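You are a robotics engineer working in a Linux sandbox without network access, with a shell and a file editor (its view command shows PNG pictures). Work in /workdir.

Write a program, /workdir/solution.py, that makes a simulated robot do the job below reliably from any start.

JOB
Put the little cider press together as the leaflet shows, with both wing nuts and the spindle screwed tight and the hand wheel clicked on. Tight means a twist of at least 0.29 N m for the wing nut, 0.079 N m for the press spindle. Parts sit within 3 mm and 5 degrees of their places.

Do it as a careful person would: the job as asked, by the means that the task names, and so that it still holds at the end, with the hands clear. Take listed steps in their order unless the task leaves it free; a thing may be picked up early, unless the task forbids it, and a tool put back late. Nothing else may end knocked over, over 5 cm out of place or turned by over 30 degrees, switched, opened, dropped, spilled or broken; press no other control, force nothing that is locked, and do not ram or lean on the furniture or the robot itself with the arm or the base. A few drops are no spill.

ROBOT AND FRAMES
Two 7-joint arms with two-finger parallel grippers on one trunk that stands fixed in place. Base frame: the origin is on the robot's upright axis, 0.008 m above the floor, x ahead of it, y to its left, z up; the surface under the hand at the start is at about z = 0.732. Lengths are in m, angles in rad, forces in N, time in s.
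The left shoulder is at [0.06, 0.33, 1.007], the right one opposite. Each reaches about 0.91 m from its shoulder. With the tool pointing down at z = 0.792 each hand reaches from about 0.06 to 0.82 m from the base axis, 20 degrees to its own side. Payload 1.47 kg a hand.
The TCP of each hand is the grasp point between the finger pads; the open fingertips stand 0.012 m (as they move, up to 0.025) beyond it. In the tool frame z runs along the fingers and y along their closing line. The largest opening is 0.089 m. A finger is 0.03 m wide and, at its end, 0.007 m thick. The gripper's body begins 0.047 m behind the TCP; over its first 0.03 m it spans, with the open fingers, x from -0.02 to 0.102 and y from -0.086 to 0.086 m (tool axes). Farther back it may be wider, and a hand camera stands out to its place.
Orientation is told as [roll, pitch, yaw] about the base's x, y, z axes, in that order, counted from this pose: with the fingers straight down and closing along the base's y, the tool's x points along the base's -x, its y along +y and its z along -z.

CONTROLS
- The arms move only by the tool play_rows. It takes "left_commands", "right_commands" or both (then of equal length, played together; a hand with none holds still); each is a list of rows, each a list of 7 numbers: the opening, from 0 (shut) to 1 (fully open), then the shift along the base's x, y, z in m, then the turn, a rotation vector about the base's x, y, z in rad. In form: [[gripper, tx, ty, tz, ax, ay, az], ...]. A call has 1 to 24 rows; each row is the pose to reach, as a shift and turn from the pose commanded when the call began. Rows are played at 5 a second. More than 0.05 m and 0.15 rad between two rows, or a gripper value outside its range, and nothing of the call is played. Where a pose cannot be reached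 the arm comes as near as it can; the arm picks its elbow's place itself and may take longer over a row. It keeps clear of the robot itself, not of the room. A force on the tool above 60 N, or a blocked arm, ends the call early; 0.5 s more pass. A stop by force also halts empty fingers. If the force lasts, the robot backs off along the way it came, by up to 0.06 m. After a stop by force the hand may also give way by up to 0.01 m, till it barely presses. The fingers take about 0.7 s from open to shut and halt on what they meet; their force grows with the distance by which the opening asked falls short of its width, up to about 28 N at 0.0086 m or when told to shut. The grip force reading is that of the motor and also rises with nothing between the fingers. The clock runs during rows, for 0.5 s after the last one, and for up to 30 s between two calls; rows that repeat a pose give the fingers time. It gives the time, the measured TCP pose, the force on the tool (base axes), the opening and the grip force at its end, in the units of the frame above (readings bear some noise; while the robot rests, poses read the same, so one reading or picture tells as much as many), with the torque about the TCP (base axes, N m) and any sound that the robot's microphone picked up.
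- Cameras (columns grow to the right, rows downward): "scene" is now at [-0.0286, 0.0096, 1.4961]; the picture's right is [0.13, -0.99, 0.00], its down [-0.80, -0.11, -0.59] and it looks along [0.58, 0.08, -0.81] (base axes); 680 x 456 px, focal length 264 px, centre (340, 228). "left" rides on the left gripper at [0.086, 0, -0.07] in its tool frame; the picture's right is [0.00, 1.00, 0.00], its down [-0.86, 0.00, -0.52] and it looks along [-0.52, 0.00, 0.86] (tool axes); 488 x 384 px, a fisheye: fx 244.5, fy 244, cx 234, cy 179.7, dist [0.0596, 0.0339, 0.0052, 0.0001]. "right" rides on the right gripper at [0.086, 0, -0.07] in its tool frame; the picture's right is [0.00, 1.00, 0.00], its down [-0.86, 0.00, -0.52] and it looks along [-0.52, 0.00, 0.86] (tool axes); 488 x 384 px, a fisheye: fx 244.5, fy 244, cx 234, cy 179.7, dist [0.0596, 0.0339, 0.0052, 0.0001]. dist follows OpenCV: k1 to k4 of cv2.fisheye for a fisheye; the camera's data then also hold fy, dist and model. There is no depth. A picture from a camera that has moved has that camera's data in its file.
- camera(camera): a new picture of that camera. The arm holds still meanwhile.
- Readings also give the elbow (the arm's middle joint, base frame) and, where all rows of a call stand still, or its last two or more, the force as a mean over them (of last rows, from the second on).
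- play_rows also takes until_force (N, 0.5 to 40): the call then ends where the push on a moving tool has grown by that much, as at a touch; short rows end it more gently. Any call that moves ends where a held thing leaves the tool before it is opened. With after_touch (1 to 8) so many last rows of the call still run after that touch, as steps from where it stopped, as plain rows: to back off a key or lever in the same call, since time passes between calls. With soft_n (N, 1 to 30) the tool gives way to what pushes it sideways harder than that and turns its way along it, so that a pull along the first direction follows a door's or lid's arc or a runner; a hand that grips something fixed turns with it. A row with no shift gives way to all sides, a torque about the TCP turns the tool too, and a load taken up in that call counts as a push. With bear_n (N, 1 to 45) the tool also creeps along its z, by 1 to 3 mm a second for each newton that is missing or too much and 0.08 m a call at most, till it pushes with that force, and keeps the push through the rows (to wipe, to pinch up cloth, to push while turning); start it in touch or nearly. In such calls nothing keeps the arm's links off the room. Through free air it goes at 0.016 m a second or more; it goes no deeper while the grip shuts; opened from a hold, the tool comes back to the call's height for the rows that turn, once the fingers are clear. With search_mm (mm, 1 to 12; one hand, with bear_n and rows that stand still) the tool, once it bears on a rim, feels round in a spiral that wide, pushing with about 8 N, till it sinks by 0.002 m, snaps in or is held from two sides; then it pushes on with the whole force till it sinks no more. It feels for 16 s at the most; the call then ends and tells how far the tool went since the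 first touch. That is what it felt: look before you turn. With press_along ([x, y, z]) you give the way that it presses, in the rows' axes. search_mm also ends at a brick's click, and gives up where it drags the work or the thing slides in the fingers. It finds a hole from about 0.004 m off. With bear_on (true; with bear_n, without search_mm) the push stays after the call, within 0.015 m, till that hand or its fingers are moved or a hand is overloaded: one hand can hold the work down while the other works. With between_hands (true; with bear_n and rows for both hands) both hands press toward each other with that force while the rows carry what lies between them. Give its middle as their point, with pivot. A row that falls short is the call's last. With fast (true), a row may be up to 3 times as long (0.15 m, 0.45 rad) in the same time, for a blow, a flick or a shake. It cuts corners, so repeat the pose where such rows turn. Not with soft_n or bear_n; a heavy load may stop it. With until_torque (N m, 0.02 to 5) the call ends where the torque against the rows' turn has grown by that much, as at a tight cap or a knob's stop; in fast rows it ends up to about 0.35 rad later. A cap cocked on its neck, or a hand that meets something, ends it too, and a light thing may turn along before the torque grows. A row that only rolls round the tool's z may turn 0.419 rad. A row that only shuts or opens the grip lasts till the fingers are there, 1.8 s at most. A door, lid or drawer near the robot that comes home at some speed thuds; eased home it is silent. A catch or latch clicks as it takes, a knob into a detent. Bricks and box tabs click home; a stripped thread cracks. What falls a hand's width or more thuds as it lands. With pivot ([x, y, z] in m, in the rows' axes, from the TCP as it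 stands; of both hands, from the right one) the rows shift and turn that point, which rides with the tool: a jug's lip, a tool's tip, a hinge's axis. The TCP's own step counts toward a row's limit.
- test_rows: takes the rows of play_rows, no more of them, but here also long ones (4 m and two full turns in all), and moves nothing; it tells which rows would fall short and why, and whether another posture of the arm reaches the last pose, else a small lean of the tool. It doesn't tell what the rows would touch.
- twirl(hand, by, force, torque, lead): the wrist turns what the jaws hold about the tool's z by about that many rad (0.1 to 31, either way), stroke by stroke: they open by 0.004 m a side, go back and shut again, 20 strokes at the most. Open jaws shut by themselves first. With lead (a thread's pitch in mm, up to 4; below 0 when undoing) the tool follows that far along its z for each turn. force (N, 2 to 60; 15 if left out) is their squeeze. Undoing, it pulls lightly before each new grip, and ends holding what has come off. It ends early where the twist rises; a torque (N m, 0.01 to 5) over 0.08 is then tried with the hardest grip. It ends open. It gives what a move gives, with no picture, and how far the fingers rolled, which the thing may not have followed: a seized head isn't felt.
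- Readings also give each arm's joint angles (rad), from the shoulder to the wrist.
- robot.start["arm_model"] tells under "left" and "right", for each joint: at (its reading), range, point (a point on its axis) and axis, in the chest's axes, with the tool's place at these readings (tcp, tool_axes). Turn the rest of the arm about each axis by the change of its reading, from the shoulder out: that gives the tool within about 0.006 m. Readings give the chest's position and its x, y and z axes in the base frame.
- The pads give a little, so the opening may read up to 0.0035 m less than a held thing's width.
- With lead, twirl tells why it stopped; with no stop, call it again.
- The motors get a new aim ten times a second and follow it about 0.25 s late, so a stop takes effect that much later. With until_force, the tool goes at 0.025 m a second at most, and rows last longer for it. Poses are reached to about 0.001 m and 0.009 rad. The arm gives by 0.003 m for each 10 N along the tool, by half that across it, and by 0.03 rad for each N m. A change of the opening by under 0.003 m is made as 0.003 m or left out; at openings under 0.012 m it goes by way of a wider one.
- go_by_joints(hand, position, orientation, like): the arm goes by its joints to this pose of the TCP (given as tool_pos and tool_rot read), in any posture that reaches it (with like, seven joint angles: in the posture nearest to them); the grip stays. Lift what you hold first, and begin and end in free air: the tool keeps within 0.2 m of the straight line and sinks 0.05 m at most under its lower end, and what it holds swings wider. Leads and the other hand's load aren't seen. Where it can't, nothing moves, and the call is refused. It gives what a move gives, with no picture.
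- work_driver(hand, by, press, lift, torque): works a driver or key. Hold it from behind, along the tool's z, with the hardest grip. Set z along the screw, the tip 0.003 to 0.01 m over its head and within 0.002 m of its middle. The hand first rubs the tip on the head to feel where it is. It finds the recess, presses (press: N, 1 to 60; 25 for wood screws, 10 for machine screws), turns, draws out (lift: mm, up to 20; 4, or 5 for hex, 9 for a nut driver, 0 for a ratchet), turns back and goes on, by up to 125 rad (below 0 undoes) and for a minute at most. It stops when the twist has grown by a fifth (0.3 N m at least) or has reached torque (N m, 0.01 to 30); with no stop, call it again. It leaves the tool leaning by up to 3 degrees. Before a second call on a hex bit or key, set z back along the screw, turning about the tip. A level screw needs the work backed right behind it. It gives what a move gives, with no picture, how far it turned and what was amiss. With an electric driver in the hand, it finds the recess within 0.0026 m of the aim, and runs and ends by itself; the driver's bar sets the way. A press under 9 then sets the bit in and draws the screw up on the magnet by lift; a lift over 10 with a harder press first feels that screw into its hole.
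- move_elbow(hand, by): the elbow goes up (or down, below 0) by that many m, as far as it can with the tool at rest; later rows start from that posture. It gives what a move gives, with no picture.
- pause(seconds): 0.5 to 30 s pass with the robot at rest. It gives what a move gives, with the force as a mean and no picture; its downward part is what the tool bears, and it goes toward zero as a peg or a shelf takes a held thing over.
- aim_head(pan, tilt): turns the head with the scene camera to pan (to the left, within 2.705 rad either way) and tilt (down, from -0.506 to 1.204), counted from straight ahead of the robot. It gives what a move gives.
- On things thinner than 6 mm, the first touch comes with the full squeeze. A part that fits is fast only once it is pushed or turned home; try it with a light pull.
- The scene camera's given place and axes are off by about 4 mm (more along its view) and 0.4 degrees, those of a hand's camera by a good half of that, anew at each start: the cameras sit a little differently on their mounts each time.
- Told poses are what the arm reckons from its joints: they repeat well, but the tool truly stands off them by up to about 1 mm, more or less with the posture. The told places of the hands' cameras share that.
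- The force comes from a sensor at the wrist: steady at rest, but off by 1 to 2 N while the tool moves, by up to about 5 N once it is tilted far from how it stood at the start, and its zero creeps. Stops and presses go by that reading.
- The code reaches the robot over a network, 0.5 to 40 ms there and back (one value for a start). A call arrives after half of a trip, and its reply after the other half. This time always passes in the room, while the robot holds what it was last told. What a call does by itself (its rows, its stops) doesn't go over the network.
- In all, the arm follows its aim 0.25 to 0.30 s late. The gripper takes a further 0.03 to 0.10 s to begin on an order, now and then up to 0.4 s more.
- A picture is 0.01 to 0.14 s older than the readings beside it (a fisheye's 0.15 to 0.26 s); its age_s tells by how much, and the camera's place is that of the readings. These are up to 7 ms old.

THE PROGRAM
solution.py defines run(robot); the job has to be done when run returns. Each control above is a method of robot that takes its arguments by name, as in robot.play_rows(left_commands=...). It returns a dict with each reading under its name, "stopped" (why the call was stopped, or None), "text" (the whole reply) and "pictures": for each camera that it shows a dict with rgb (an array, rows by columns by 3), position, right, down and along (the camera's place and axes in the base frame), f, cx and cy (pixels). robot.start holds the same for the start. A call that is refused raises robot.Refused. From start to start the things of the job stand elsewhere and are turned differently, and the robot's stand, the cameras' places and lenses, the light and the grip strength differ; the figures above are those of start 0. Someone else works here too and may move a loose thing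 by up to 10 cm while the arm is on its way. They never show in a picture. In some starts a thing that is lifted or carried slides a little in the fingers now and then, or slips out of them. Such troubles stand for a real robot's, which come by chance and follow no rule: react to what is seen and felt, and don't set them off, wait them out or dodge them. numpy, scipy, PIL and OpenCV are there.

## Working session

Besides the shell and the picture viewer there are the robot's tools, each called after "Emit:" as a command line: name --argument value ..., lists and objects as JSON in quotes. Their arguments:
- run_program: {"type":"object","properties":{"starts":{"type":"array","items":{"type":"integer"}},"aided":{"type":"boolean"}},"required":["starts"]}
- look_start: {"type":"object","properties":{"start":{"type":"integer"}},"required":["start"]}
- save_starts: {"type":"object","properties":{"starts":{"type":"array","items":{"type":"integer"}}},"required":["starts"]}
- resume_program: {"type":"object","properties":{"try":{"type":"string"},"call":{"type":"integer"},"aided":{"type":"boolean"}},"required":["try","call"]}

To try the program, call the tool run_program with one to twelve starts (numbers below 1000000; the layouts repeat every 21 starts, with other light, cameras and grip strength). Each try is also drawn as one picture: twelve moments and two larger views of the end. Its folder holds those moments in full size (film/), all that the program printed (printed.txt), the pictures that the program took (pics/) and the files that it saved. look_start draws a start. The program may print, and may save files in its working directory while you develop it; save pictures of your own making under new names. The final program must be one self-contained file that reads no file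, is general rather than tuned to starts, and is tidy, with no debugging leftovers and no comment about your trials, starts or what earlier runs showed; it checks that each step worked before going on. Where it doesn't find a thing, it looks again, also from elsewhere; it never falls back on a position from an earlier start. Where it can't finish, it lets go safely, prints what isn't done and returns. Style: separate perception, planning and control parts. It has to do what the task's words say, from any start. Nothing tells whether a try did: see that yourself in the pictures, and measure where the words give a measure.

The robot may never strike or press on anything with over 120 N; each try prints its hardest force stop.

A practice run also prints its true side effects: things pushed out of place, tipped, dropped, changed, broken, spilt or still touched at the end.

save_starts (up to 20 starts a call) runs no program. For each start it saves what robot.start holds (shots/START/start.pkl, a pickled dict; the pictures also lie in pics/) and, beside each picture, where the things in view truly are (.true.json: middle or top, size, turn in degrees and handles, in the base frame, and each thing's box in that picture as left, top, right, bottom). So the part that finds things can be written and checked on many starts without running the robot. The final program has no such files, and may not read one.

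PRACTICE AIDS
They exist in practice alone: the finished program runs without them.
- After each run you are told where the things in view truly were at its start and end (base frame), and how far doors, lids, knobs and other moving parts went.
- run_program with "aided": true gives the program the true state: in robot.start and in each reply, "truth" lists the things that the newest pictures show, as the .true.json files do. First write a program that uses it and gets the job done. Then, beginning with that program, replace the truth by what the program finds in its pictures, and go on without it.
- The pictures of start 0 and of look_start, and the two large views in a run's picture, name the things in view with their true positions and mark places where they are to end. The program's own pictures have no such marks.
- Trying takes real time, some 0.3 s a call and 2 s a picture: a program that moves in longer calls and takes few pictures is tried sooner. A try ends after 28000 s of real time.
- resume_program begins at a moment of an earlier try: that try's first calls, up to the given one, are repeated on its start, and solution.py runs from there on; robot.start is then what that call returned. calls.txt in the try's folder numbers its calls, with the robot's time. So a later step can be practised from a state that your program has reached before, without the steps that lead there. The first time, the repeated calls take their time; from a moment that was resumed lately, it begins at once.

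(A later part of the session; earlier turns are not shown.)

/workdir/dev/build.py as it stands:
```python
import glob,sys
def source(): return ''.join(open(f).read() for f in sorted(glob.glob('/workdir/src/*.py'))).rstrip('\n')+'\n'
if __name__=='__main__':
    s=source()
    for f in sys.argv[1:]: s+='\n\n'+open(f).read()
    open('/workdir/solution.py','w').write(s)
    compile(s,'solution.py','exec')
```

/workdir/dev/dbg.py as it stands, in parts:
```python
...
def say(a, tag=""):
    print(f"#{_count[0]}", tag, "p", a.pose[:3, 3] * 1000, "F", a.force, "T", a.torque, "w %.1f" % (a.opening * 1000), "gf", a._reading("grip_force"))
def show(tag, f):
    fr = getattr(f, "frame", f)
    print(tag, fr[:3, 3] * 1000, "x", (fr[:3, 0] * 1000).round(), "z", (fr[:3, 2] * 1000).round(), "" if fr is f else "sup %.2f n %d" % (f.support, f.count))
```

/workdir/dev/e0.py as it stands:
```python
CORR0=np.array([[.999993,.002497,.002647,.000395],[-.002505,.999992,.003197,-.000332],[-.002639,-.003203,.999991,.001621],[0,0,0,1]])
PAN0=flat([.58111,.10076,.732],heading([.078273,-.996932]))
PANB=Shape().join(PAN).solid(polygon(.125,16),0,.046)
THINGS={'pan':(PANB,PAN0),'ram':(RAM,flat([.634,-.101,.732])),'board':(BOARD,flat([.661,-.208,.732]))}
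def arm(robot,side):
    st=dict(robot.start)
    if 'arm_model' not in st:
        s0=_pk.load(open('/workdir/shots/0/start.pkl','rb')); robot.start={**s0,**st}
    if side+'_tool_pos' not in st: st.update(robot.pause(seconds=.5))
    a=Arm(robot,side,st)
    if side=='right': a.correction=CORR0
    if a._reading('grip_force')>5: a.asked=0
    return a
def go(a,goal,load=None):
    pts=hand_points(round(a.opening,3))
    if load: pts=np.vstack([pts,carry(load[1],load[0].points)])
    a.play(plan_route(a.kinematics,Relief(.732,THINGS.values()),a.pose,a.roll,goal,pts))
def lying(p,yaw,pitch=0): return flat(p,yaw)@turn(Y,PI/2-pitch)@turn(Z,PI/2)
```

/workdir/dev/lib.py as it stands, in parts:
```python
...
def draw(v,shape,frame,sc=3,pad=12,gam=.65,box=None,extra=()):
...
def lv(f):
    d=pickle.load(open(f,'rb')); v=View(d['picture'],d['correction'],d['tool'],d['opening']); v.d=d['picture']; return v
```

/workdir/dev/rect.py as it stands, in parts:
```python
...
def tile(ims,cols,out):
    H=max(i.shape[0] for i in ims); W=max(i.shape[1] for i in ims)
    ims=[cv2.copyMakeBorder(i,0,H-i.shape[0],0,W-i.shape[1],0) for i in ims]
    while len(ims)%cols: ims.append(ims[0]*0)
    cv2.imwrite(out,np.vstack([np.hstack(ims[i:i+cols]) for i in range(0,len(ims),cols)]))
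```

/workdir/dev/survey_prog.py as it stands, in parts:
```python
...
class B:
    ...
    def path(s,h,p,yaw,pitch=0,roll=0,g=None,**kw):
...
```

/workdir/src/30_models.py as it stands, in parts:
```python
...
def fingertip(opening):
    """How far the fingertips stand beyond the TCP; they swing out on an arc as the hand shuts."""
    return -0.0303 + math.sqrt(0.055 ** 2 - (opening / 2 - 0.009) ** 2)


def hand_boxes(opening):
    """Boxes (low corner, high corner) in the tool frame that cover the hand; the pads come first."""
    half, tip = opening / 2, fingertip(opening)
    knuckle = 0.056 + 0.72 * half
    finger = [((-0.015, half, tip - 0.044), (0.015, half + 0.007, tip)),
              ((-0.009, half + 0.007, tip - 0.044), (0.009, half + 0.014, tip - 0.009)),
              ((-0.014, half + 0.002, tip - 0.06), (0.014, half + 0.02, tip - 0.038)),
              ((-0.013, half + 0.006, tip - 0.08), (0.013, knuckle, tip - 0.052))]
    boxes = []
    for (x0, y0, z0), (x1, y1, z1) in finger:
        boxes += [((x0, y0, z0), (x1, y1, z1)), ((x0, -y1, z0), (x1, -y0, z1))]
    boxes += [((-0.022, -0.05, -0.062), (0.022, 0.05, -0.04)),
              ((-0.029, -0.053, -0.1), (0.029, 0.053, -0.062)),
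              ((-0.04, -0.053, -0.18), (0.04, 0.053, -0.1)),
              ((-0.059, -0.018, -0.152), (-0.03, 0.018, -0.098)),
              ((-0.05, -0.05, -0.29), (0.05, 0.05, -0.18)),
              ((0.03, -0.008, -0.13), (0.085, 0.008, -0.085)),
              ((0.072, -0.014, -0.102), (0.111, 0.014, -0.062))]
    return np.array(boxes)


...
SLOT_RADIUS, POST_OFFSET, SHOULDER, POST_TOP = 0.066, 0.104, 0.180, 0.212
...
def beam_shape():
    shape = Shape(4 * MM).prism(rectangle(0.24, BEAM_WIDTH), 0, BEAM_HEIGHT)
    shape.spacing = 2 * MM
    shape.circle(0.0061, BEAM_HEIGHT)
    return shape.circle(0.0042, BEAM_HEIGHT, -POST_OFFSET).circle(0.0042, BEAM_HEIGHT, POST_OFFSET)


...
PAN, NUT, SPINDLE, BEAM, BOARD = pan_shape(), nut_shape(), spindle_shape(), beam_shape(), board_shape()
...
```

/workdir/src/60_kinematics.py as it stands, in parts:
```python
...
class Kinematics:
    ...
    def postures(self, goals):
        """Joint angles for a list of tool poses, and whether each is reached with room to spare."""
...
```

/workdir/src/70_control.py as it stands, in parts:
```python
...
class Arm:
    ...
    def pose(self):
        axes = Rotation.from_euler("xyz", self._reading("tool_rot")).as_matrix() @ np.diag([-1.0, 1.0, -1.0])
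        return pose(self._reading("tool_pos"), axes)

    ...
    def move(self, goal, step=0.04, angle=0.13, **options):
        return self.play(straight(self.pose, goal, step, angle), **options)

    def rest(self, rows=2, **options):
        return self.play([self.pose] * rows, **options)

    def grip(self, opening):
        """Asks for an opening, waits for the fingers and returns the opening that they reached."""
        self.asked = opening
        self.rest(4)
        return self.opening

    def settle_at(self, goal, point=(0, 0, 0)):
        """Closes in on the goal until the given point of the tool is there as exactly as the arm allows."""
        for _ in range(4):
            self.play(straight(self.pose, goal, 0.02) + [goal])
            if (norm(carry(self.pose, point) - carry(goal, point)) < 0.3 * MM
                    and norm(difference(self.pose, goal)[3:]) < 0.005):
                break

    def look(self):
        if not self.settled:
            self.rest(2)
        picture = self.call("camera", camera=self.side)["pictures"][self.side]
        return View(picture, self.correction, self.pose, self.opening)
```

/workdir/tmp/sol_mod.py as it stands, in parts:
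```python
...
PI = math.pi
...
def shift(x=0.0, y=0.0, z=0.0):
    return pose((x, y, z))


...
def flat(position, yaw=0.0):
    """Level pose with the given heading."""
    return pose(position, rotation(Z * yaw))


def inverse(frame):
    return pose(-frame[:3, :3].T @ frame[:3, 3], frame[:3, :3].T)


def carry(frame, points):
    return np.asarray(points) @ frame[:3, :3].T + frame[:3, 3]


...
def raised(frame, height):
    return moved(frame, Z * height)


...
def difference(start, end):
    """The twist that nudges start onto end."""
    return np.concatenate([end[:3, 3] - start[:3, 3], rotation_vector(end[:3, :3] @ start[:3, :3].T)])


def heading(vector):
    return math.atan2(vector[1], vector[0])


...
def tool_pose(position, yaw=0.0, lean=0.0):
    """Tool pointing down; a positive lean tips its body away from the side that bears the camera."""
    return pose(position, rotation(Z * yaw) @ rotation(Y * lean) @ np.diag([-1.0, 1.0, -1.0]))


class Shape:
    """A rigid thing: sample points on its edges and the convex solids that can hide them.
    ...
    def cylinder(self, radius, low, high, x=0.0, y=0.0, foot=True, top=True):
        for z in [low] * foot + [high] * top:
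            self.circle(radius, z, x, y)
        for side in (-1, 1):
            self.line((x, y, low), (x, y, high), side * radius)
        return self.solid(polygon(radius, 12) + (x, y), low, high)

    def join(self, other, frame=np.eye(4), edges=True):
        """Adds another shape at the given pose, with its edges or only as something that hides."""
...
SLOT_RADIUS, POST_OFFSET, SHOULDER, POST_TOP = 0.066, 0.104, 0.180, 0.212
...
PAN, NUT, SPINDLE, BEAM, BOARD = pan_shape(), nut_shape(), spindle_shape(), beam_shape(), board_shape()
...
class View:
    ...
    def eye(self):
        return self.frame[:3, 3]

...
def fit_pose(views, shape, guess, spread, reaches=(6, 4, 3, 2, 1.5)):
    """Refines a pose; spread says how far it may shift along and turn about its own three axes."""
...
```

Emit:
run_program --starts '[0]' --aided true

```text
start 0: the program ran to its end; ended at 48 s after 36 calls; force stops 0; side effects: none; picture: runs/009_start0/film.png
truly, at the start (base frame, m): press pan middle [0.57, 0.1, 0.838], turned -85.0 degrees; oak stave middle [0.651, 0.557, 0.792], turned -95.0 degrees; oak stave middle [0.707, 0.552, 0.792], turned -95.0 degrees; oak stave middle [0.647, 0.515, 0.792], turned -95.0 degrees; oak stave middle [0.703, 0.51, 0.792], turned -95.0 degrees; oak stave middle [0.644, 0.473, 0.792], turned -95.0 degrees; oak stave middle [0.699, 0.468, 0.792], turned -95.0 degrees; oak stave middle [0.64, 0.432, 0.792], turned -95.0 degrees; oak stave middle [0.696, 0.426, 0.792], turned -95.0 degrees; oak stave middle [0.636, 0.39, 0.792], turned -95.0 degrees; oak stave middle [0.692, 0.385, 0.792], turned -95.0 degrees; oak stave middle [0.632, 0.348, 0.792], turned -95.0 degrees; oak stave middle [0.688, 0.343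, 0.792], turned -95.0 degrees; drain plate middle [0.441, 0.566, 0.742], turned 25.0 degrees; basket hoop middle [0.328, 0.343, 0.742], turned 34.0 degrees; press ram middle [0.634, -0.101, 0.791], turned -87.0 degrees
truly, at the end (base frame, m): press pan middle [0.57, 0.1, 0.838], turned -85.0 degrees; oak stave middle [0.651, 0.557, 0.792], turned -95.0 degrees; oak stave middle [0.707, 0.552, 0.792], turned -95.0 degrees; oak stave middle [0.647, 0.515, 0.792], turned -95.0 degrees; oak stave middle [0.703, 0.51, 0.792], turned -95.0 degrees; oak stave middle [0.644, 0.473, 0.792], turned -95.0 degrees; oak stave middle [0.699, 0.468, 0.792], turned -95.0 degrees; oak stave middle [0.64, 0.432, 0.792], turned -95.0 degrees; oak stave middle [0.696, 0.426, 0.792], turned -95.0 degrees; oak stave middle [0.636, 0.39, 0.792], turned -95.0 degrees; oak stave middle [0.692, 0.385, 0.792], turned -95.0 degrees; oak stave middle [0.632, 0.348, 0.792], turned -95.0 degrees; oak stave middle [0.688, 0.343, 0.792], turned -95.0 degrees; drain plate middle [0.441, 0.566, 0.742], turned 25.0 degrees; basket hoop middle [0.328, 0.343, 0.742], turned 34.0 degrees; press ram middle [0.634, -0.101, 0.791], turned -87.0 degrees
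beam [ 382.69 -214.05  733.44] x [-862.  507.    0.] z [   0.    0. 1000.] sup 0.83 n 168
#11 gripped p [ 383.  -214.3  760.4] F [-0.2  0.8 -0.2] T [-0.1  -0.02 -0.01] w 30.0 gf 27.7
#14 lifted p [ 381.7 -213.8  860.9] F [-0.2  0.1 -3.5] T [-0.03 -0.04  0.  ] w 30.0 gf 27.3
pan [581.55 100.54 731.48] x [  80. -997.    0.] z [   0.    0. 1000.] sup 0.79 n 301
in hand [581.71 102.62 960.86] x [  80. -997.    5.] z [   2.    5. 1000.] sup 0.57 n 86
 exp [581.71 100.88 961.94] x [  76. -997.   -3.] z [   2.   -3. 1000.] 
#21 above p [581.5  99.  975.6] F [ 0.1  0.4 -3.7] T [-0.07  0.01  0.  ] w 30.0 gf 28.0
#23 down p [581.3  99.6 942.8] F [ 0.   0.3 -2. ] T [ 0.02  0.   -0.02] w 30.0 gf 27.7
3.284237706625337
beam [581.14  99.18 912.37] x [  85. -996.   -3.] z [  -0.   -4. 1000.] sup 0.63 n 163
nut [ 744.4  -231.42  740.94] x [-812.  583.   36.] z [584. 812.  20.] sup 0.78 n 129
nut [ 744.39 -231.33  741.08] x [-812.  583.   33.] z [584. 812.  20.] sup 0.77 n 258
[[-0.81181, 0.01503, 0.58372, 0.74439], [0.583, -0.0352, 0.81171, -0.23133], [0.03275, 0.99927, 0.01981, 0.74108], [0.0, 0.0, 0.0, 1.0]]
```

```bash
cd /workdir && ls runs/009_start0/*.pkl && cat runs/009_start0/calls.txt | tr '\n' ';' && python3 - <<'EOF'
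import sys; sys.path.insert(0,'/workdir/dev')
from lib import *
fs=sorted(glob.glob('runs/009_start0/v*.pkl'))
vs=[lv(f) for f in fs]
B=flat([.58171,.10088,.96194],heading([76,-997]))
ims=[draw(vs[2],BEAM,B,1.5,box=[0,0,488,384]),draw(vs[5],BEAM,flat([.58155,.10054,.912],heading([80,-997])),1.5,box=[0,0,488,384])]
tile(ims,2,'tmp/a.png')
EOF
```

```text
runs/009_start0/v0004r.pkl
runs/009_start0/v0014r.pkl
runs/009_start0/v0017r.pkl
runs/009_start0/v0022r.pkl
runs/009_start0/v0025r.pkl
runs/009_start0/v0029r.pkl
runs/009_start0/v0033r.pkl
runs/009_start0/v0036r.pkl
1 5.4 s play_rows;2 7.1 s play_rows;3 8.1 s play_rows;4 8.1 s camera;5 9.8 s play_rows;6 10.8 s play_rows;7 11.9 s play_rows;8 12.8 s play_rows;9 13.8 s play_rows;10 14.7 s play_rows;11 16.5 s play_rows;12 17.7 s play_rows;13 18.7 s play_rows;14 18.7 s camera;15 23.7 s play_rows;16 24.6 s play_rows;17 24.6 s camera;18 25.6 s play_rows;19 26.5 s play_rows;20 27.5 s play_rows;21 28.4 s play_rows;22 28.4 s camera;23 33.0 s play_rows;24 34.0 s play_rows;25 34.0 s camera;26 35.5 s play_rows;27 36.6 s play_rows;28 37.5 s play_rows;29 37.5 s camera;30 39.3 s play_rows;31 43.7 s play_rows;32 44.6 s play_rows;33 44.6 s camera;34 47.0 s play_rows;35 48.0 s play_rows;36 48.0 s camera;
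```

View /workdir/tmp/a.png

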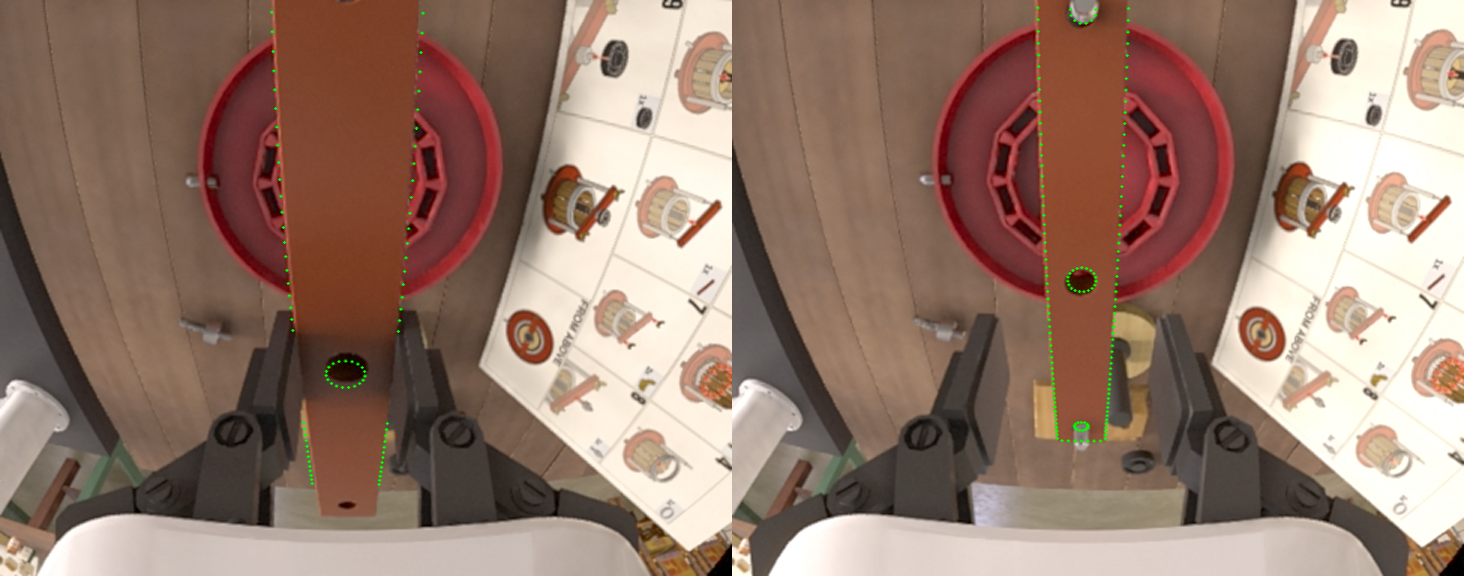

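```bash
cd /workdir && python3 - <<'EOF'
import sys; sys.path.insert(0,'/workdir/dev')
from lib import *
fs=sorted(glob.glob('runs/009_start0/v*.pkl'))
vs=[lv(f) for f in fs]
hold=inverse(tool_pose([.383,-.2143,.7604],heading([-862,507])))@flat([.38269,-.21405,.732],heading([-862,507]))
print(hold*1000)
for i in (1,2,3,4):
    v=vs[i]; f=fit_pose([v],BEAM,v.tool@hold,[.005,.003,.005,.05,.05,.02],(8,6,4,3,2,2,1.5)); d=inverse(hold)@inverse(v.tool)@f.frame
    print(fs[i][-10:],difference(np.eye(4),d)*1000,f.support, v.tool[:3,3]*1000)
ims=[draw(vs[i],BEAM,vs[i].tool@hold,3,box=[150,150,330,384]) for i in (1,2,4)]
tile(ims,3,'tmp/a.png')
EOF
```

```text
[[-1000.       0.       0.      -0.39]
 [   -0.    1000.       0.      -0.06]
 [    0.       0.   -1000.      28.4 ]
 [    0.       0.       0.    1000.  ]]
v0014r.pkl [  0.66   0.36   1.25   0.55 -31.81  -2.81] 0.8151556621982446 [ 381.7 -213.8  860.9]
v0017r.pkl [ 0.02  0.37 -2.27 -0.67 10.72  1.26] 0.608328374482491 [581.8 101.2 988.9]
v0022r.pkl [-0.26  0.05 -2.03  1.2   6.18  1.47] 0.6153496496192272 [581.5  99.  975.6]
v0025r.pkl [-0.53  0.1  -1.29  0.31  1.97  1.59] 0.6574851064795751 [581.3  99.5 943.1]
```

View /workdir/tmp/a.png

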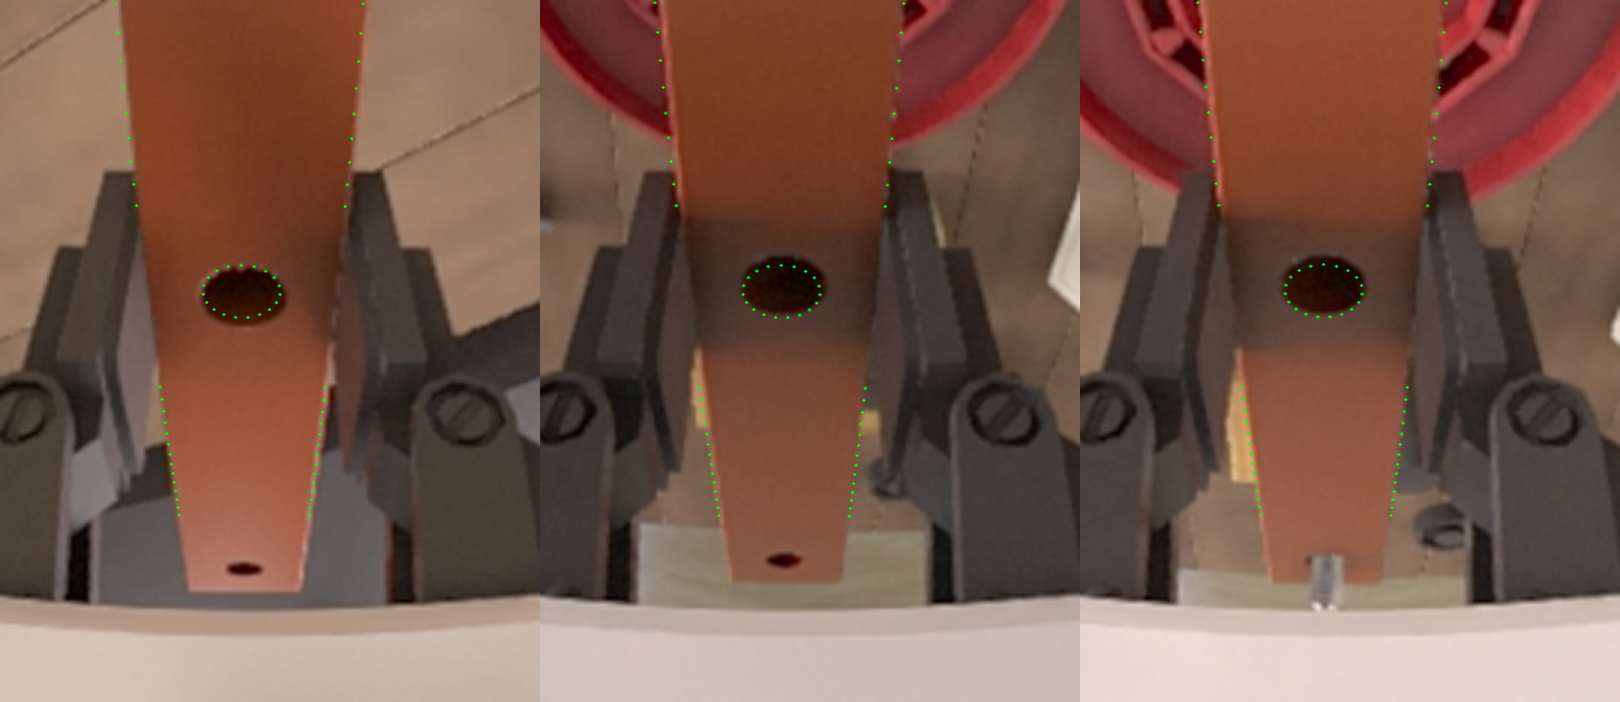

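```bash
cd /workdir && sed -i 's/((-0.022, -0.05, -0.062), (0.022, 0.05, -0.04)),/((-0.022, -0.05, -0.062), (0.022, 0.05, -0.046)),/' src/30_models.py && sed -i 's/shape.circle(0.0061, BEAM_HEIGHT)/shape.circle(0.0063, BEAM_HEIGHT)/; s/shape.circle(0.0042, BEAM_HEIGHT, -POST_OFFSET).circle(0.0042, BEAM_HEIGHT, POST_OFFSET)/shape.circle(0.0048, BEAM_HEIGHT, -POST_OFFSET).circle(0.0048, BEAM_HEIGHT, POST_OFFSET)/' src/30_models.py && cat >> dev/e0.py <<'EOF'
def tipgrip(frame,point,yaw,lean,width,D):
    d=e=D/(np.cos(lean)+abs(np.sin(lean))); T=tool_pose(carry(frame,point),yaw,lean)
    return T@shift(np.sign(lean)*(.015-e),0,-(fingertip(width)-d))
def back(f,d): return f@shift(0,0,-d)
EOF
cat > dev/e2.py <<'EOF'
def run(robot):
    R=arm(robot,'right'); THINGS['beam']=(BEAM,PAN0@shift(0,0,SHOULDER))
    n=np.array([[-0.81181, 0.01503, 0.58372, 0.74439], [0.583, -0.0352, 0.81171, -0.23133], [0.03275, 0.99927, 0.01981, 0.74108], [0.0, 0.0, 0.0, 1.0]])
    n=lying(n[:3,3],heading(n[:3,2]))
    R.grip(.058); g=tipgrip(n,(0,0,.0143),heading(n[:3,2])+PI,.3,.046,.0075)
    go(R,raised(g,.04)); R.move(raised(g,.01)); R.settle_at(g); say(R,'at'); R.grip(0); say(R,'gripped'); hold=inverse(R.pose)@n
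    R.move(raised(g,.06)); v=R.look(); f=fit_pose([v],NUT,v.tool@hold,[.002,.002,.002,.2,.03,.03]); show('exp',v.tool@hold); show('fit',f)
    m=lying([.45,-.33,.741],PI/2); p=m@inverse(hold)
    go(R,raised(p,.03),(NUT,hold)); R.move(raised(p,.003)); R.move(raised(p,-.002),step=.002,until_force=2); say(R,'down'); R.grip(.058); R.move(raised(p,.05)); v=R.look()
    f=fit_pose([v],NUT,m,[.004,.001,.004,.2,.2,.2]); show('lying',f); n=lying(f.frame[:3,3],heading(f.frame[:3,2]))
    g=tipgrip(n,(0,0,.0143),heading(n[:3,2]),np.radians(58),.046,.0075); print(R.kinematics.postures([g]))
    go(R,raised(g,.04)); R.move(raised(g,.01)); R.settle_at(g); say(R,'at'); R.grip(0); say(R,'gripped'); hold=inverse(R.pose)@n
    R.move(raised(g,.06)); v=R.look(); f=fit_pose([v],NUT,v.tool@hold,[.002,.002,.002,.2,.03,.03]); show('exp',v.tool@hold); show('fit',f)
    m=flat([.45,-.33,.732],heading(n[:3,0])); p=m@inverse(hold); print(R.kinematics.postures([p]))
    go(R,raised(p,.04),(NUT,hold)); R.move(raised(p,.008)); R.look(); R.move(raised(p,-.002),step=.002,until_force=2); say(R,'down'); print((R.pose[2,3]-p[2,3])*1000)
    R.grip(.058); R.move(raised(p,.05)); v=R.look(); f=fit_pose([v],NUT,m,[.004,.004,.001,.1,.1,.2]); show('standing',f)
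    go(R,tool_pose(f.frame[:3,3]+[0,0,.08],heading(f.frame[:3,0])+PI/2*0)); v2=R.look();  f=fit_pose([v,v2],NUT,f.frame,[.004,.004,.001,.1,.1,.2]); show('standing',f)
EOF
python3 dev/build.py dev/dbg.py dev/e0.py dev/e2.py
```

```text
(no output)
```

Emit:
resume_program --try "runs/009_start0" --call 35 --aided true

```text
start 0: the program ran to its end; ended at 97 s after 41 calls; force stops 0; side effects: none; picture: runs/010_start0/film.png
truly, at the start (base frame, m): press pan middle [0.57, 0.1, 0.838], turned -85.0 degrees; oak stave middle [0.651, 0.557, 0.792], turned -95.0 degrees; oak stave middle [0.707, 0.552, 0.792], turned -95.0 degrees; oak stave middle [0.647, 0.515, 0.792], turned -95.0 degrees; oak stave middle [0.703, 0.51, 0.792], turned -95.0 degrees; oak stave middle [0.644, 0.473, 0.792], turned -95.0 degrees; oak stave middle [0.699, 0.468, 0.792], turned -95.0 degrees; oak stave middle [0.64, 0.432, 0.792], turned -95.0 degrees; oak stave middle [0.696, 0.426, 0.792], turned -95.0 degrees; oak stave middle [0.636, 0.39, 0.792], turned -95.0 degrees; oak stave middle [0.692, 0.385, 0.792], turned -95.0 degrees; oak stave middle [0.632, 0.348, 0.792], turned -95.0 degrees; oak stave middle [0.688, 0.343, 0.792], turned -95.0 degrees; drain plate middle [0.441, 0.566, 0.742], turned 25.0 degrees; basket hoop middle [0.328, 0.343, 0.742], turned 34.0 degrees; press ram middle [0.634, -0.101, 0.791], turned -87.0 degrees
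truly, at the end (base frame, m): press pan middle [0.57, 0.1, 0.838], turned -85.0 degrees; oak stave middle [0.651, 0.557, 0.792], turned -95.0 degrees; oak stave middle [0.707, 0.552, 0.792], turned -95.0 degrees; oak stave middle [0.647, 0.515, 0.792], turned -95.0 degrees; oak stave middle [0.703, 0.51, 0.792], turned -95.0 degrees; oak stave middle [0.644, 0.473, 0.792], turned -95.0 degrees; oak stave middle [0.699, 0.468, 0.792], turned -95.0 degrees; oak stave middle [0.64, 0.432, 0.792], turned -95.0 degrees; oak stave middle [0.696, 0.426, 0.792], turned -95.0 degrees; oak stave middle [0.636, 0.39, 0.792], turned -95.0 degrees; oak stave middle [0.692, 0.385, 0.792], turned -95.0 degrees; oak stave middle [0.632, 0.348, 0.792], turned -95.0 degrees; oak stave middle [0.688, 0.343, 0.792], turned -95.0 degrees; drain plate middle [0.441, 0.566, 0.742], turned 25.0 degrees; basket hoop middle [0.328, 0.343, 0.742], turned 34.0 degrees; press ram middle [0.634, -0.101, 0.791], turned -87.0 degrees
#7 at p [ 754.1 -216.2  760.1] F [ 0.1  0.9 -0.7] T [-0.12 -0.02 -0.02] w 57.6 gf 0.1
#8 gripped p [ 754.2 -216.2  760.1] F [ 0.2  0.9 -0.4] T [-0.13  0.   -0.01] w 45.9 gf 27.3
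exp [ 744.74 -232.17  800.51] x [-811.  585.    7.] z [585. 811.  -2.] 
fit [ 743.77 -231.98  800.59] x [-814.  580.   20.] z [580. 814. -21.] sup 0.69 n 123
#14 down p [ 448.5 -312.3  760.2] F [0.  1.1 0. ] T [-0.15  0.02  0.01] w 45.9 gf 28.3
lying [ 451.82 -330.49  740.92] x [-961.   -6.  277.] z [ -11. 1000.  -17.] sup 0.79 n 143
(array([[ 0.5 ,  0.55,  0.  ,  2.17, -0.91,  1.24,  2.75]]), array([ True]))
#25 at p [ 451.6 -305.8  757.4] F [-1.4 -0.3  0.5] T [ 0.19 -0.14  0.22] w 58.5 gf 0.1
#26 gripped p [ 451.6 -305.7  757.4] F [-1.2 -0.1  0.6] T [ 0.18 -0.12  0.2 ] w 44.7 gf 27.7
exp [ 451.75 -332.09  802.02] x [-1000.   -12.    -1.] z [ -12. 1000.   -0.] 
fit [ 451.93 -331.87  801.92] x [-1000.   -24.     7.] z [ -24. 1000.  -13.] sup 0.52 n 122
(array([[-0.27,  0.3 ,  0.  ,  2.38,  0.78,  0.8 ,  0.64]]), array([ True]))
#34 down p [ 450.5 -347.   760.2] F [ 0.5  0.9 -1. ] T [-0.08  0.04  0.05] w 44.7 gf 28.4
3.4046692743578966
standing [ 452.47 -329.1   731.38] x [-962. -274.  -11.] z [  -9.   -8. 1000.] sup 0.66 n 141
standing [ 452.45 -330.    731.8 ] x [-956. -294.    1.] z [   2.   -4. 1000.] sup 0.62 n 289
```

```bash
cd /workdir && cat runs/010_start0/calls.txt | tail -3; cat > dev/e3.py <<'EOF'
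def run(robot):
    R=arm(robot,'right'); THINGS['beam']=(BEAM,PAN0@shift(0,0,SHOULDER))
    n=flat([.45245,-.330,.732],heading([-956,-294]))
    R.grip(.035); g=tool_pose(n[:3,3]+[0,0,.0025+fingertip(.018)],heading(n[:3,0]))
    go(R,raised(g,.04)); R.settle_at(g); R.grip(0); say(R,'gripped'); hold=inverse(R.pose)@n
    R.move(raised(g,.06)); v=R.look(); f=fit_pose([v],NUT,v.tool@hold,[.002,.0005,.001,.02,.05,.05]); show('exp',v.tool@hold); show('fit',f)
    S=flat(carry(PAN0,(POST_OFFSET,0,POST_TOP)),PI+.5); goal=S@inverse(hold)
    go(R,raised(goal,.05),(NUT,hold)); v=R.look()
    top=Shape().join(BEAM,shift(0,0,SHOULDER))
    for x in (-1,1): top.cylinder(.004,.197,.21,x*POST_OFFSET,foot=False)
    top.join(NUT,inverse(PAN0)@v.tool@hold,False)
    p=fit_pose([v],top,PAN0,[.002,.002,.0005,0,0,.01]); show('top',p)
    f=fit_pose([v],NUT,v.tool@hold,[.002,.0005,.001,.02,.05,.05]); show('exp',v.tool@hold); show('fit',f)
    R.settle_at(raised(goal,.006)); say(R,'above'); R.look()
    R.move(raised(goal,-.02),step=.002,until_force=3); say(R,'down'); print((R.pose[2,3]-goal[2,3])*1000); R.rest(4); say(R); R.look()
EOF
python3 dev/build.py dev/dbg.py dev/e0.py dev/e3.py
```

```text
74 95.8 s play_rows
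75 96.7 s play_rows
76 96.7 s camera
```

Emit:
resume_program --try "runs/010_start0" --call 75 --aided true

```text
start 0: the program ran to its end; ended at 119 s after 21 calls; force stops 0; side effects: press pan is still touched; picture: runs/011_start0/film.png
truly, at the start (base frame, m): press pan middle [0.57, 0.1, 0.838], turned -85.0 degrees; oak stave middle [0.651, 0.557, 0.792], turned -95.0 degrees; oak stave middle [0.707, 0.552, 0.792], turned -95.0 degrees; oak stave middle [0.647, 0.515, 0.792], turned -95.0 degrees; oak stave middle [0.703, 0.51, 0.792], turned -95.0 degrees; oak stave middle [0.644, 0.473, 0.792], turned -95.0 degrees; oak stave middle [0.699, 0.468, 0.792], turned -95.0 degrees; oak stave middle [0.64, 0.432, 0.792], turned -95.0 degrees; oak stave middle [0.696, 0.426, 0.792], turned -95.0 degrees; oak stave middle [0.636, 0.39, 0.792], turned -95.0 degrees; oak stave middle [0.692, 0.385, 0.792], turned -95.0 degrees; oak stave middle [0.632, 0.348, 0.792], turned -95.0 degrees; oak stave middle [0.688, 0.343, 0.792], turned -95.0 degrees; drain plate middle [0.441, 0.566, 0.742], turned 25.0 degrees; basket hoop middle [0.328, 0.343, 0.742], turned 34.0 degrees; press ram middle [0.634, -0.101, 0.791], turned -87.0 degrees
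truly, at the end (base frame, m): press pan middle [0.57, 0.1, 0.838], turned -85.0 degrees; oak stave middle [0.651, 0.557, 0.792], turned -95.0 degrees; oak stave middle [0.707, 0.552, 0.792], turned -95.0 degrees; oak stave middle [0.647, 0.515, 0.792], turned -95.0 degrees; oak stave middle [0.703, 0.51, 0.792], turned -95.0 degrees; oak stave middle [0.644, 0.473, 0.792], turned -95.0 degrees; oak stave middle [0.699, 0.468, 0.792], turned -95.0 degrees; oak stave middle [0.64, 0.432, 0.792], turned -95.0 degrees; oak stave middle [0.696, 0.426, 0.792], turned -95.0 degrees; oak stave middle [0.636, 0.39, 0.792], turned -95.0 degrees; oak stave middle [0.692, 0.385, 0.792], turned -95.0 degrees; oak stave middle [0.632, 0.348, 0.792], turned -95.0 degrees; oak stave middle [0.688, 0.343, 0.792], turned -95.0 degrees; drain plate middle [0.441, 0.566, 0.742], turned 25.0 degrees; basket hoop middle [0.328, 0.343, 0.742], turned 34.0 degrees; press ram middle [0.634, -0.101, 0.791], turned -87.0 degrees
#7 gripped p [ 453.  -329.9  759.7] F [-0.1  0.4 -0.2] T [-0.06 -0.02  0.  ] w 0.0 gf 22.6
exp [ 451.57 -329.76  790.9 ] x [-956. -292.   -6.] z [  -8.    6. 1000.] 
fit [ 451.55 -329.92  790.89] x [-965. -263.   -7.] z [  -7.    1. 1000.] sup 0.13 n 30
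top [580.57  99.74 732.14] x [  82. -997.    0.] z [   0.    0. 1000.] sup 0.54 n 231
exp [589.56  -3.29 994.  ] x [-875. -483.    2.] z [   1.    3. 1000.] 
fit [589.29  -3.62 994.04] x [-892. -452.   -3.] z [  -1.   -4. 1000.] sup 0.16 n 28
#17 above p [589.9  -2.5 978. ] F [0.1 0.7 0.1] T [-0.1   0.02  0.  ] w 0.0 gf 23.4
#19 down p [589.9  -3.5 968. ] F [-0.4  0.6  0.5] T [-0.1  -0.01  0.01] w 0.0 gf 22.6
-3.7000000000000366
#20  p [589.9  -3.4 968. ] F [-0.3  0.3 -0.2] T [-0.05 -0.04  0.01] w 0.0 gf 22.0
```

```bash
cd /workdir && python3 - <<'EOF'
import sys; sys.path.insert(0,'/workdir/dev')
from lib import *
fs=sorted(glob.glob('runs/010_start0/v*.pkl'))[-4:]+sorted(glob.glob('runs/011_start0/v*.pkl'))[:2]
print(fs)
tile([(255*(lv(f).d['rgb'][:,:,::-1]/255.)**.7).astype(np.uint8) for f in fs],3,'tmp/a.png')
EOF
```

```text
['runs/010_start0/v0029r.pkl', 'runs/010_start0/v0033r.pkl', 'runs/010_start0/v0038r.pkl', 'runs/010_start0/v0041r.pkl', 'runs/011_start0/v0010r.pkl', 'runs/011_start0/v0013r.pkl']
```

View /workdir/tmp/a.png

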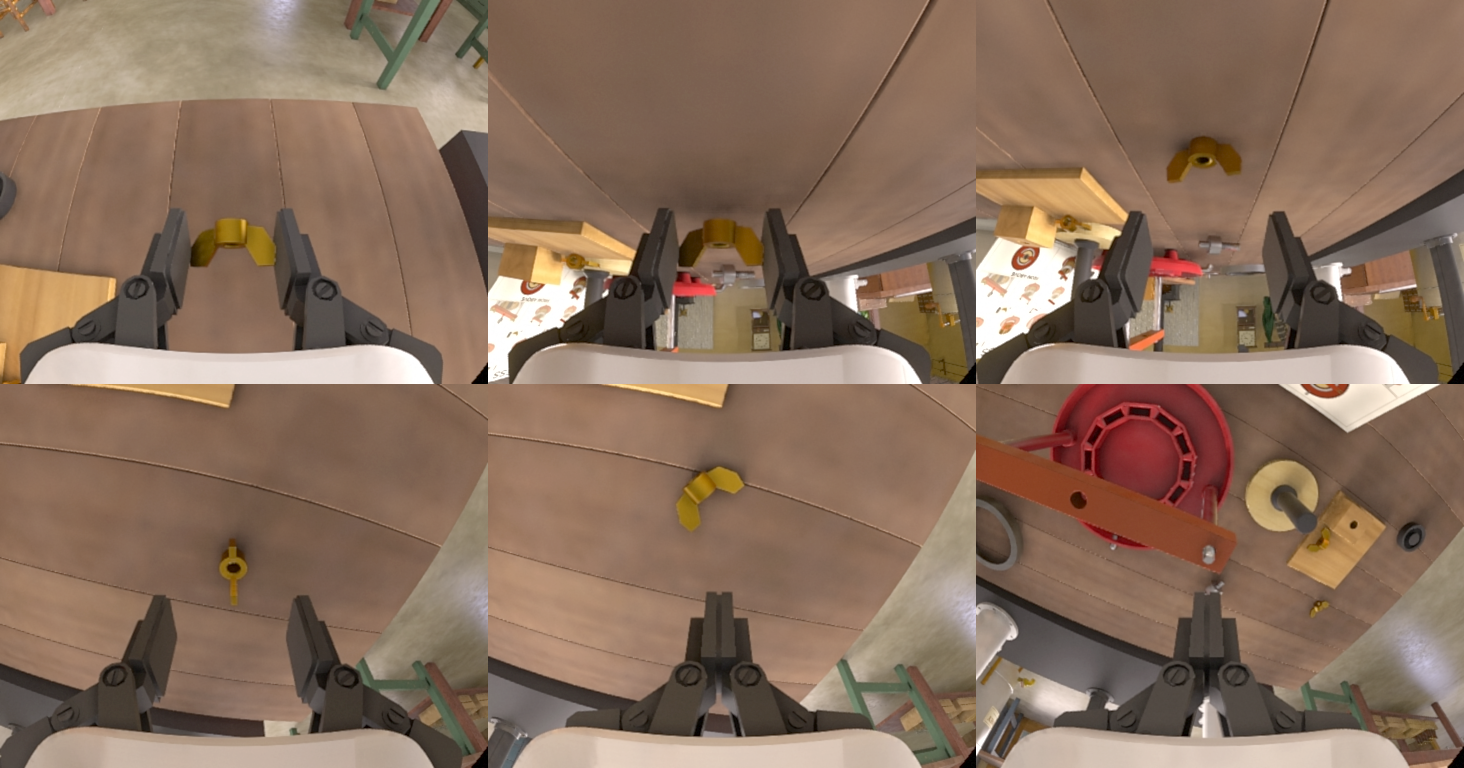

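```bash
cd /workdir && ls runs/011_start0/film; sed -n 74,86p runs/011_start0/calls.txt; cat > dev/e3b.py <<'EOF'
def run(robot):
    R=arm(robot,'right'); THINGS['beam']=(BEAM,PAN0@shift(0,0,SHOULDER))
    n=flat([.45245,-.330,.732],heading([-956,-294]))
    R.grip(.035); g=tool_pose(n[:3,3]+[0,0,.0025+fingertip(.018)],heading(n[:3,0]))
    R.look(); go(R,raised(g,.04)); R.look(); R.settle_at(g); say(R); R.look()
    for w in (.026,.021,.017,0): R.grip(w); say(R,'gripped'); R.look()
EOF
python3 dev/build.py dev/dbg.py dev/e0.py dev/e3b.py
```

```text
00_47s.png
01_53s.png
02_58s.png
03_64s.png
04_73s.png
05_79s.png
06_91s.png
07_97s.png
08_102s.png
09_108s.png
10_114s.png
11_119s.png
74 96.8 s play_rows
75 97.7 s play_rows
76 99.5 s play_rows
77 100.2 s play_rows
78 101.4 s play_rows
79 102.3 s play_rows
80 103.2 s play_rows
81 104.2 s play_rows
82 105.9 s play_rows
83 106.9 s play_rows
84 107.8 s play_rows
85 107.8 s camera
86 110.8 s play_rows
```

Emit:
resume_program --try "runs/010_start0" --call 75 --aided true

```text
start 0: the program ran to its end; ended at 111 s after 18 calls; force stops 0; side effects: none; picture: runs/012_start0/film.png
truly, at the start (base frame, m): press pan middle [0.57, 0.1, 0.838], turned -85.0 degrees; oak stave middle [0.651, 0.557, 0.792], turned -95.0 degrees; oak stave middle [0.707, 0.552, 0.792], turned -95.0 degrees; oak stave middle [0.647, 0.515, 0.792], turned -95.0 degrees; oak stave middle [0.703, 0.51, 0.792], turned -95.0 degrees; oak stave middle [0.644, 0.473, 0.792], turned -95.0 degrees; oak stave middle [0.699, 0.468, 0.792], turned -95.0 degrees; oak stave middle [0.64, 0.432, 0.792], turned -95.0 degrees; oak stave middle [0.696, 0.426, 0.792], turned -95.0 degrees; oak stave middle [0.636, 0.39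, 0.792], turned -95.0 degrees; oak stave middle [0.692, 0.385, 0.792], turned -95.0 degrees; oak stave middle [0.632, 0.348, 0.792], turned -95.0 degrees; oak stave middle [0.688, 0.343, 0.792], turned -95.0 degrees; drain plate middle [0.441, 0.566, 0.742], turned 25.0 degrees; basket hoop middle [0.328, 0.343, 0.742], turned 34.0 degrees; press ram middle [0.634, -0.101, 0.791], turned -87.0 degrees
truly, at the end (base frame, m): press pan middle [0.57, 0.1, 0.838], turned -85.0 degrees; oak stave middle [0.651, 0.557, 0.792], turned -95.0 degrees; oak stave middle [0.707, 0.552, 0.792], turned -95.0 degrees; oak stave middle [0.647, 0.515, 0.792], turned -95.0 degrees; oak stave middle [0.703, 0.51, 0.792], turned -95.0 degrees; oak stave middle [0.644, 0.473, 0.792], turned -95.0 degrees; oak stave middle [0.699, 0.468, 0.792], turned -95.0 degrees; oak stave middle [0.64, 0.432, 0.792], turned -95.0 degrees; oak stave middle [0.696, 0.426, 0.792], turned -95.0 degrees; oak stave middle [0.636, 0.39, 0.792], turned -95.0 degrees; oak stave middle [0.692, 0.385, 0.792], turned -95.0 degrees; oak stave middle [0.632, 0.348, 0.792], turned -95.0 degrees; oak stave middle [0.688, 0.343, 0.792], turned -95.0 degrees; drain plate middle [0.441, 0.566, 0.742], turned 25.0 degrees; basket hoop middle [0.328, 0.343, 0.742], turned 34.0 degrees; press ram middle [0.634, -0.101, 0.791], turned -87.0 degrees
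#9  p [ 452.8 -330.1  758.7] F [-0.1  0.4 -0.1] T [-0.06 -0.02  0.01] w 34.8 gf 0.0
#11 gripped p [ 452.8 -330.3  758.8] F [-0.1  0.6 -0.2] T [-0.1  -0.01  0.  ] w 25.5 gf 0.0
#13 gripped p [ 452.8 -330.3  758.8] F [ 0.   0.5 -0.1] T [-0.07  0.01  0.  ] w 20.7 gf 0.2
#15 gripped p [ 452.8 -330.3  758.8] F [-0.2  0.4 -0.3] T [-0.07 -0.02  0.  ] w 16.8 gf 0.0
#17 gripped p [ 452.8 -330.3  758.8] F [-0.2  0.7 -0.4] T [-0.12 -0.02  0.  ] w 0.0 gf 22.7
```

```bash
cd /workdir && python3 - <<'EOF'
import sys; sys.path.insert(0,'/workdir/dev')
from lib import *
fs=sorted(glob.glob('runs/012_start0/v*.pkl'))[:4]
print(fs)
tile([(255*(lv(f).d['rgb'][:,:,::-1]/255.)**.7).astype(np.uint8)[60:300,100:380] for f in fs],4,'tmp/a.png')
EOF
```

```text
['runs/012_start0/v0002r.pkl', 'runs/012_start0/v0005r.pkl', 'runs/012_start0/v0010r.pkl', 'runs/012_start0/v0012r.pkl']
```

View /workdir/tmp/a.png

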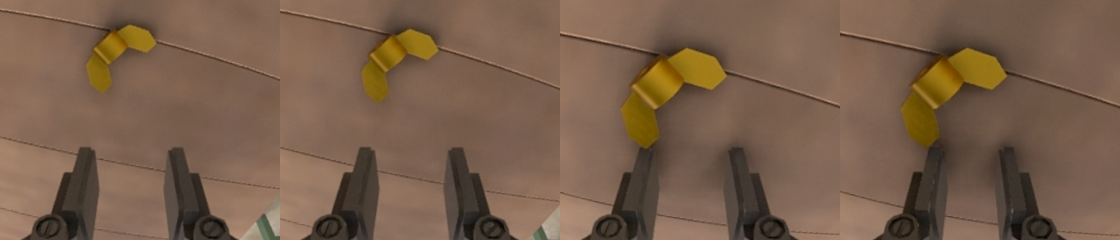

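```bash
cd /workdir && diff <(cut -d' ' -f1,2 runs/010_start0/calls.txt | sed -n 35,75p | awk '{print $1, $2-p; p=$2}') <(cut -d' ' -f1,2 runs/011_start0/calls.txt | sed -n 35,75p| awk '{print $1, $2-p; p=$2}') | tr '\n' ';'; python3 - <<'EOF'
a=open('/workdir/dev/e2.py').read().replace('def run(robot):','def stand(robot):')+'    return R,f.frame\n'
b=open('/workdir/dev/e3.py').read().replace("R=arm(robot,'right'); THINGS['beam']=(BEAM,PAN0@shift(0,0,SHOULDER))","R,n=stand(robot)").replace("n=flat([.45245,-.330,.732],heading([-956,-294]))","n=flat([*n[:2,3],.732],heading(n[:3,0]))")
open('/workdir/dev/e3c.py','w').write(a+b)
EOF
python3 dev/build.py dev/dbg.py dev/e0.py dev/e3c.py
```

```text
13,16c13,16;< 47 3.2;< 48 0.8;< 49 1.3;< 50 1.5;---;> 47 3.3;> 48 0.7;> 49 1.1;> 50 2;18,21c18,21;< 52 1;< 53 0;< 54 5.4;< 55 1.3;---;> 52 0.9;> 53 0.1;> 54 5.3;> 55 1.4;27c27;< 61 1.5;---;> 61 1.7;35,36c35,36;< 69 1.3;< 70 1.6;---;> 69 1.8;> 70 1.7;38c38;< 72 1;---;> 72 0.9;
```

Emit:
resume_program --try "runs/009_start0" --call 35 --aided true

```text
start 0: the program ran to its end; ended at 117 s after 59 calls; force stops 0; side effects: press nut is still touched; picture: runs/013_start0/film.png
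truly, at the start (base frame, m): press pan middle [0.57, 0.1, 0.838], turned -85.0 degrees; oak stave middle [0.651, 0.557, 0.792], turned -95.0 degrees; oak stave middle [0.707, 0.552, 0.792], turned -95.0 degrees; oak stave middle [0.647, 0.515, 0.792], turned -95.0 degrees; oak stave middle [0.703, 0.51, 0.792], turned -95.0 degrees; oak stave middle [0.644, 0.473, 0.792], turned -95.0 degrees; oak stave middle [0.699, 0.468, 0.792], turned -95.0 degrees; oak stave middle [0.64, 0.432, 0.792], turned -95.0 degrees; oak stave middle [0.696, 0.426, 0.792], turned -95.0 degrees; oak stave middle [0.636, 0.39, 0.792], turned -95.0 degrees; oak stave middle [0.692, 0.385, 0.792], turned -95.0 degrees; oak stave middle [0.632, 0.348, 0.792], turned -95.0 degrees; oak stave middle [0.688, 0.343, 0.792], turned -95.0 degrees; drain plate middle [0.441, 0.566, 0.742], turned 25.0 degrees; basket hoop middle [0.328, 0.343, 0.742], turned 34.0 degrees; press ram middle [0.634, -0.101, 0.791], turned -87.0 degrees
truly, at the end (base frame, m): press pan middle [0.57, 0.1, 0.838], turned -85.0 degrees; oak stave middle [0.651, 0.557, 0.792], turned -95.0 degrees; oak stave middle [0.707, 0.552, 0.792], turned -95.0 degrees; oak stave middle [0.647, 0.515, 0.792], turned -95.0 degrees; oak stave middle [0.703, 0.51, 0.792], turned -95.0 degrees; oak stave middle [0.644, 0.473, 0.792], turned -95.0 degrees; oak stave middle [0.699, 0.468, 0.792], turned -95.0 degrees; oak stave middle [0.64, 0.432, 0.792], turned -95.0 degrees; oak stave middle [0.696, 0.426, 0.792], turned -95.0 degrees; oak stave middle [0.636, 0.39, 0.792], turned -95.0 degrees; oak stave middle [0.692, 0.385, 0.792], turned -95.0 degrees; oak stave middle [0.632, 0.348, 0.792], turned -95.0 degrees; oak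 stave middle [0.688, 0.343, 0.792], turned -95.0 degrees; drain plate middle [0.441, 0.566, 0.742], turned 25.0 degrees; basket hoop middle [0.328, 0.343, 0.742], turned 34.0 degrees; press ram middle [0.634, -0.101, 0.791], turned -87.0 degrees
#7 at p [ 756.  -217.6  760.3] F [ 0.3  0.9 -0.4] T [-0.14  0.02 -0.01] w 57.6 gf 0.0
#8 gripped p [ 756.  -217.5  760.5] F [-0.3  0.9 -0.4] T [-0.13 -0.04 -0.03] w 45.9 gf 27.9
exp [ 742.62 -230.3   800.09] x [-812.  583.   -4.] z [583. 812.   5.] 
fit [ 742.83 -231.25  800.13] x [-800.  600.  -10.] z [600. 799. -21.] sup 0.72 n 123
#14 down p [ 452.1 -312.5  760.6] F [ 0.1  0.6 -0.5] T [-0.06  0.01  0.01] w 45.9 gf 27.4
lying [ 448.73 -330.64  740.87] x [-962.   19. -274.] z [  20. 1000.   -2.] sup 0.69 n 143
(array([[ 0.49,  0.56,  0.  ,  2.15, -0.89,  1.26,  2.75]]), array([ True]))
#25 at p [ 449.  -305.9  758.7] F [-1.4  0.   0.7] T [ 0.2  -0.15  0.22] w 58.5 gf 0.0
#26 gripped p [ 449.3 -306.7  757.8] F [-1.5 -0.5  0.7] T [ 0.23 -0.15  0.23] w 44.7 gf 28.1
exp [ 448.27 -330.29  801.74] x [-1000.    20.     3.] z [  20. 1000.   -3.] 
fit [ 447.68 -330.24  802.09] x [-1000.    25.    -2.] z [ 25. 999. -36.] sup 0.59 n 120
(array([[-0.27,  0.3 ,  0.  ,  2.39,  0.81,  0.79,  0.64]]), array([ True]))
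#34 down p [ 449.6 -346.6  760.1] F [ 0.1  0.5 -0.7] T [-0.01  0.01  0.04] w 44.7 gf 27.5
4.151284706083169
standing [ 446.87 -329.15  731.56] x [-953.  302.   -2.] z [  -2.    1. 1000.] sup 0.69 n 141
standing [ 446.74 -329.61  731.79] x [-954.  298.    3.] z [   5.    4. 1000.] sup 0.67 n 292
#48 gripped p [ 446.6 -329.8  759.6] F [0.  0.3 0.8] T [-0.05 -0.06  0.01] w 18.0 gf 28.2
exp [ 445.98 -329.09  791.9 ] x [-954.  300.    2.] z [   2.   -1. 1000.] 
fit [ 445.73 -329.42  791.42] x [-955.  298.   13.] z [  10.  -12. 1000.] sup 0.66 n 120
top [580.65  99.96 732.13] x [  82. -997.    0.] z [   0.    0. 1000.] sup 0.52 n 230
exp [589.82  -2.79 993.5 ] x [-877. -481.   -0.] z [   1.   -3. 1000.] 
fit [589.98  -3.13 993.17] x [-876. -483.   12.] z [  16.   -4. 1000.] sup 0.70 n 111
#55 above p [589.1  -3.3 977.7] F [-0.3  0.6 -0.5] T [-0.09 -0.04  0.01] w 18.0 gf 28.0
#57 down p [589.3  -3.6 965. ] F [0.5 0.5 0.5] T [-0.14  0.02  0.  ] w 18.0 gf 28.1
-6.60000000000005
#58  p [589.3  -3.6 965. ] F [0.3 0.5 0.3] T [-0.14 -0.03  0.  ] w 18.0 gf 27.8
```

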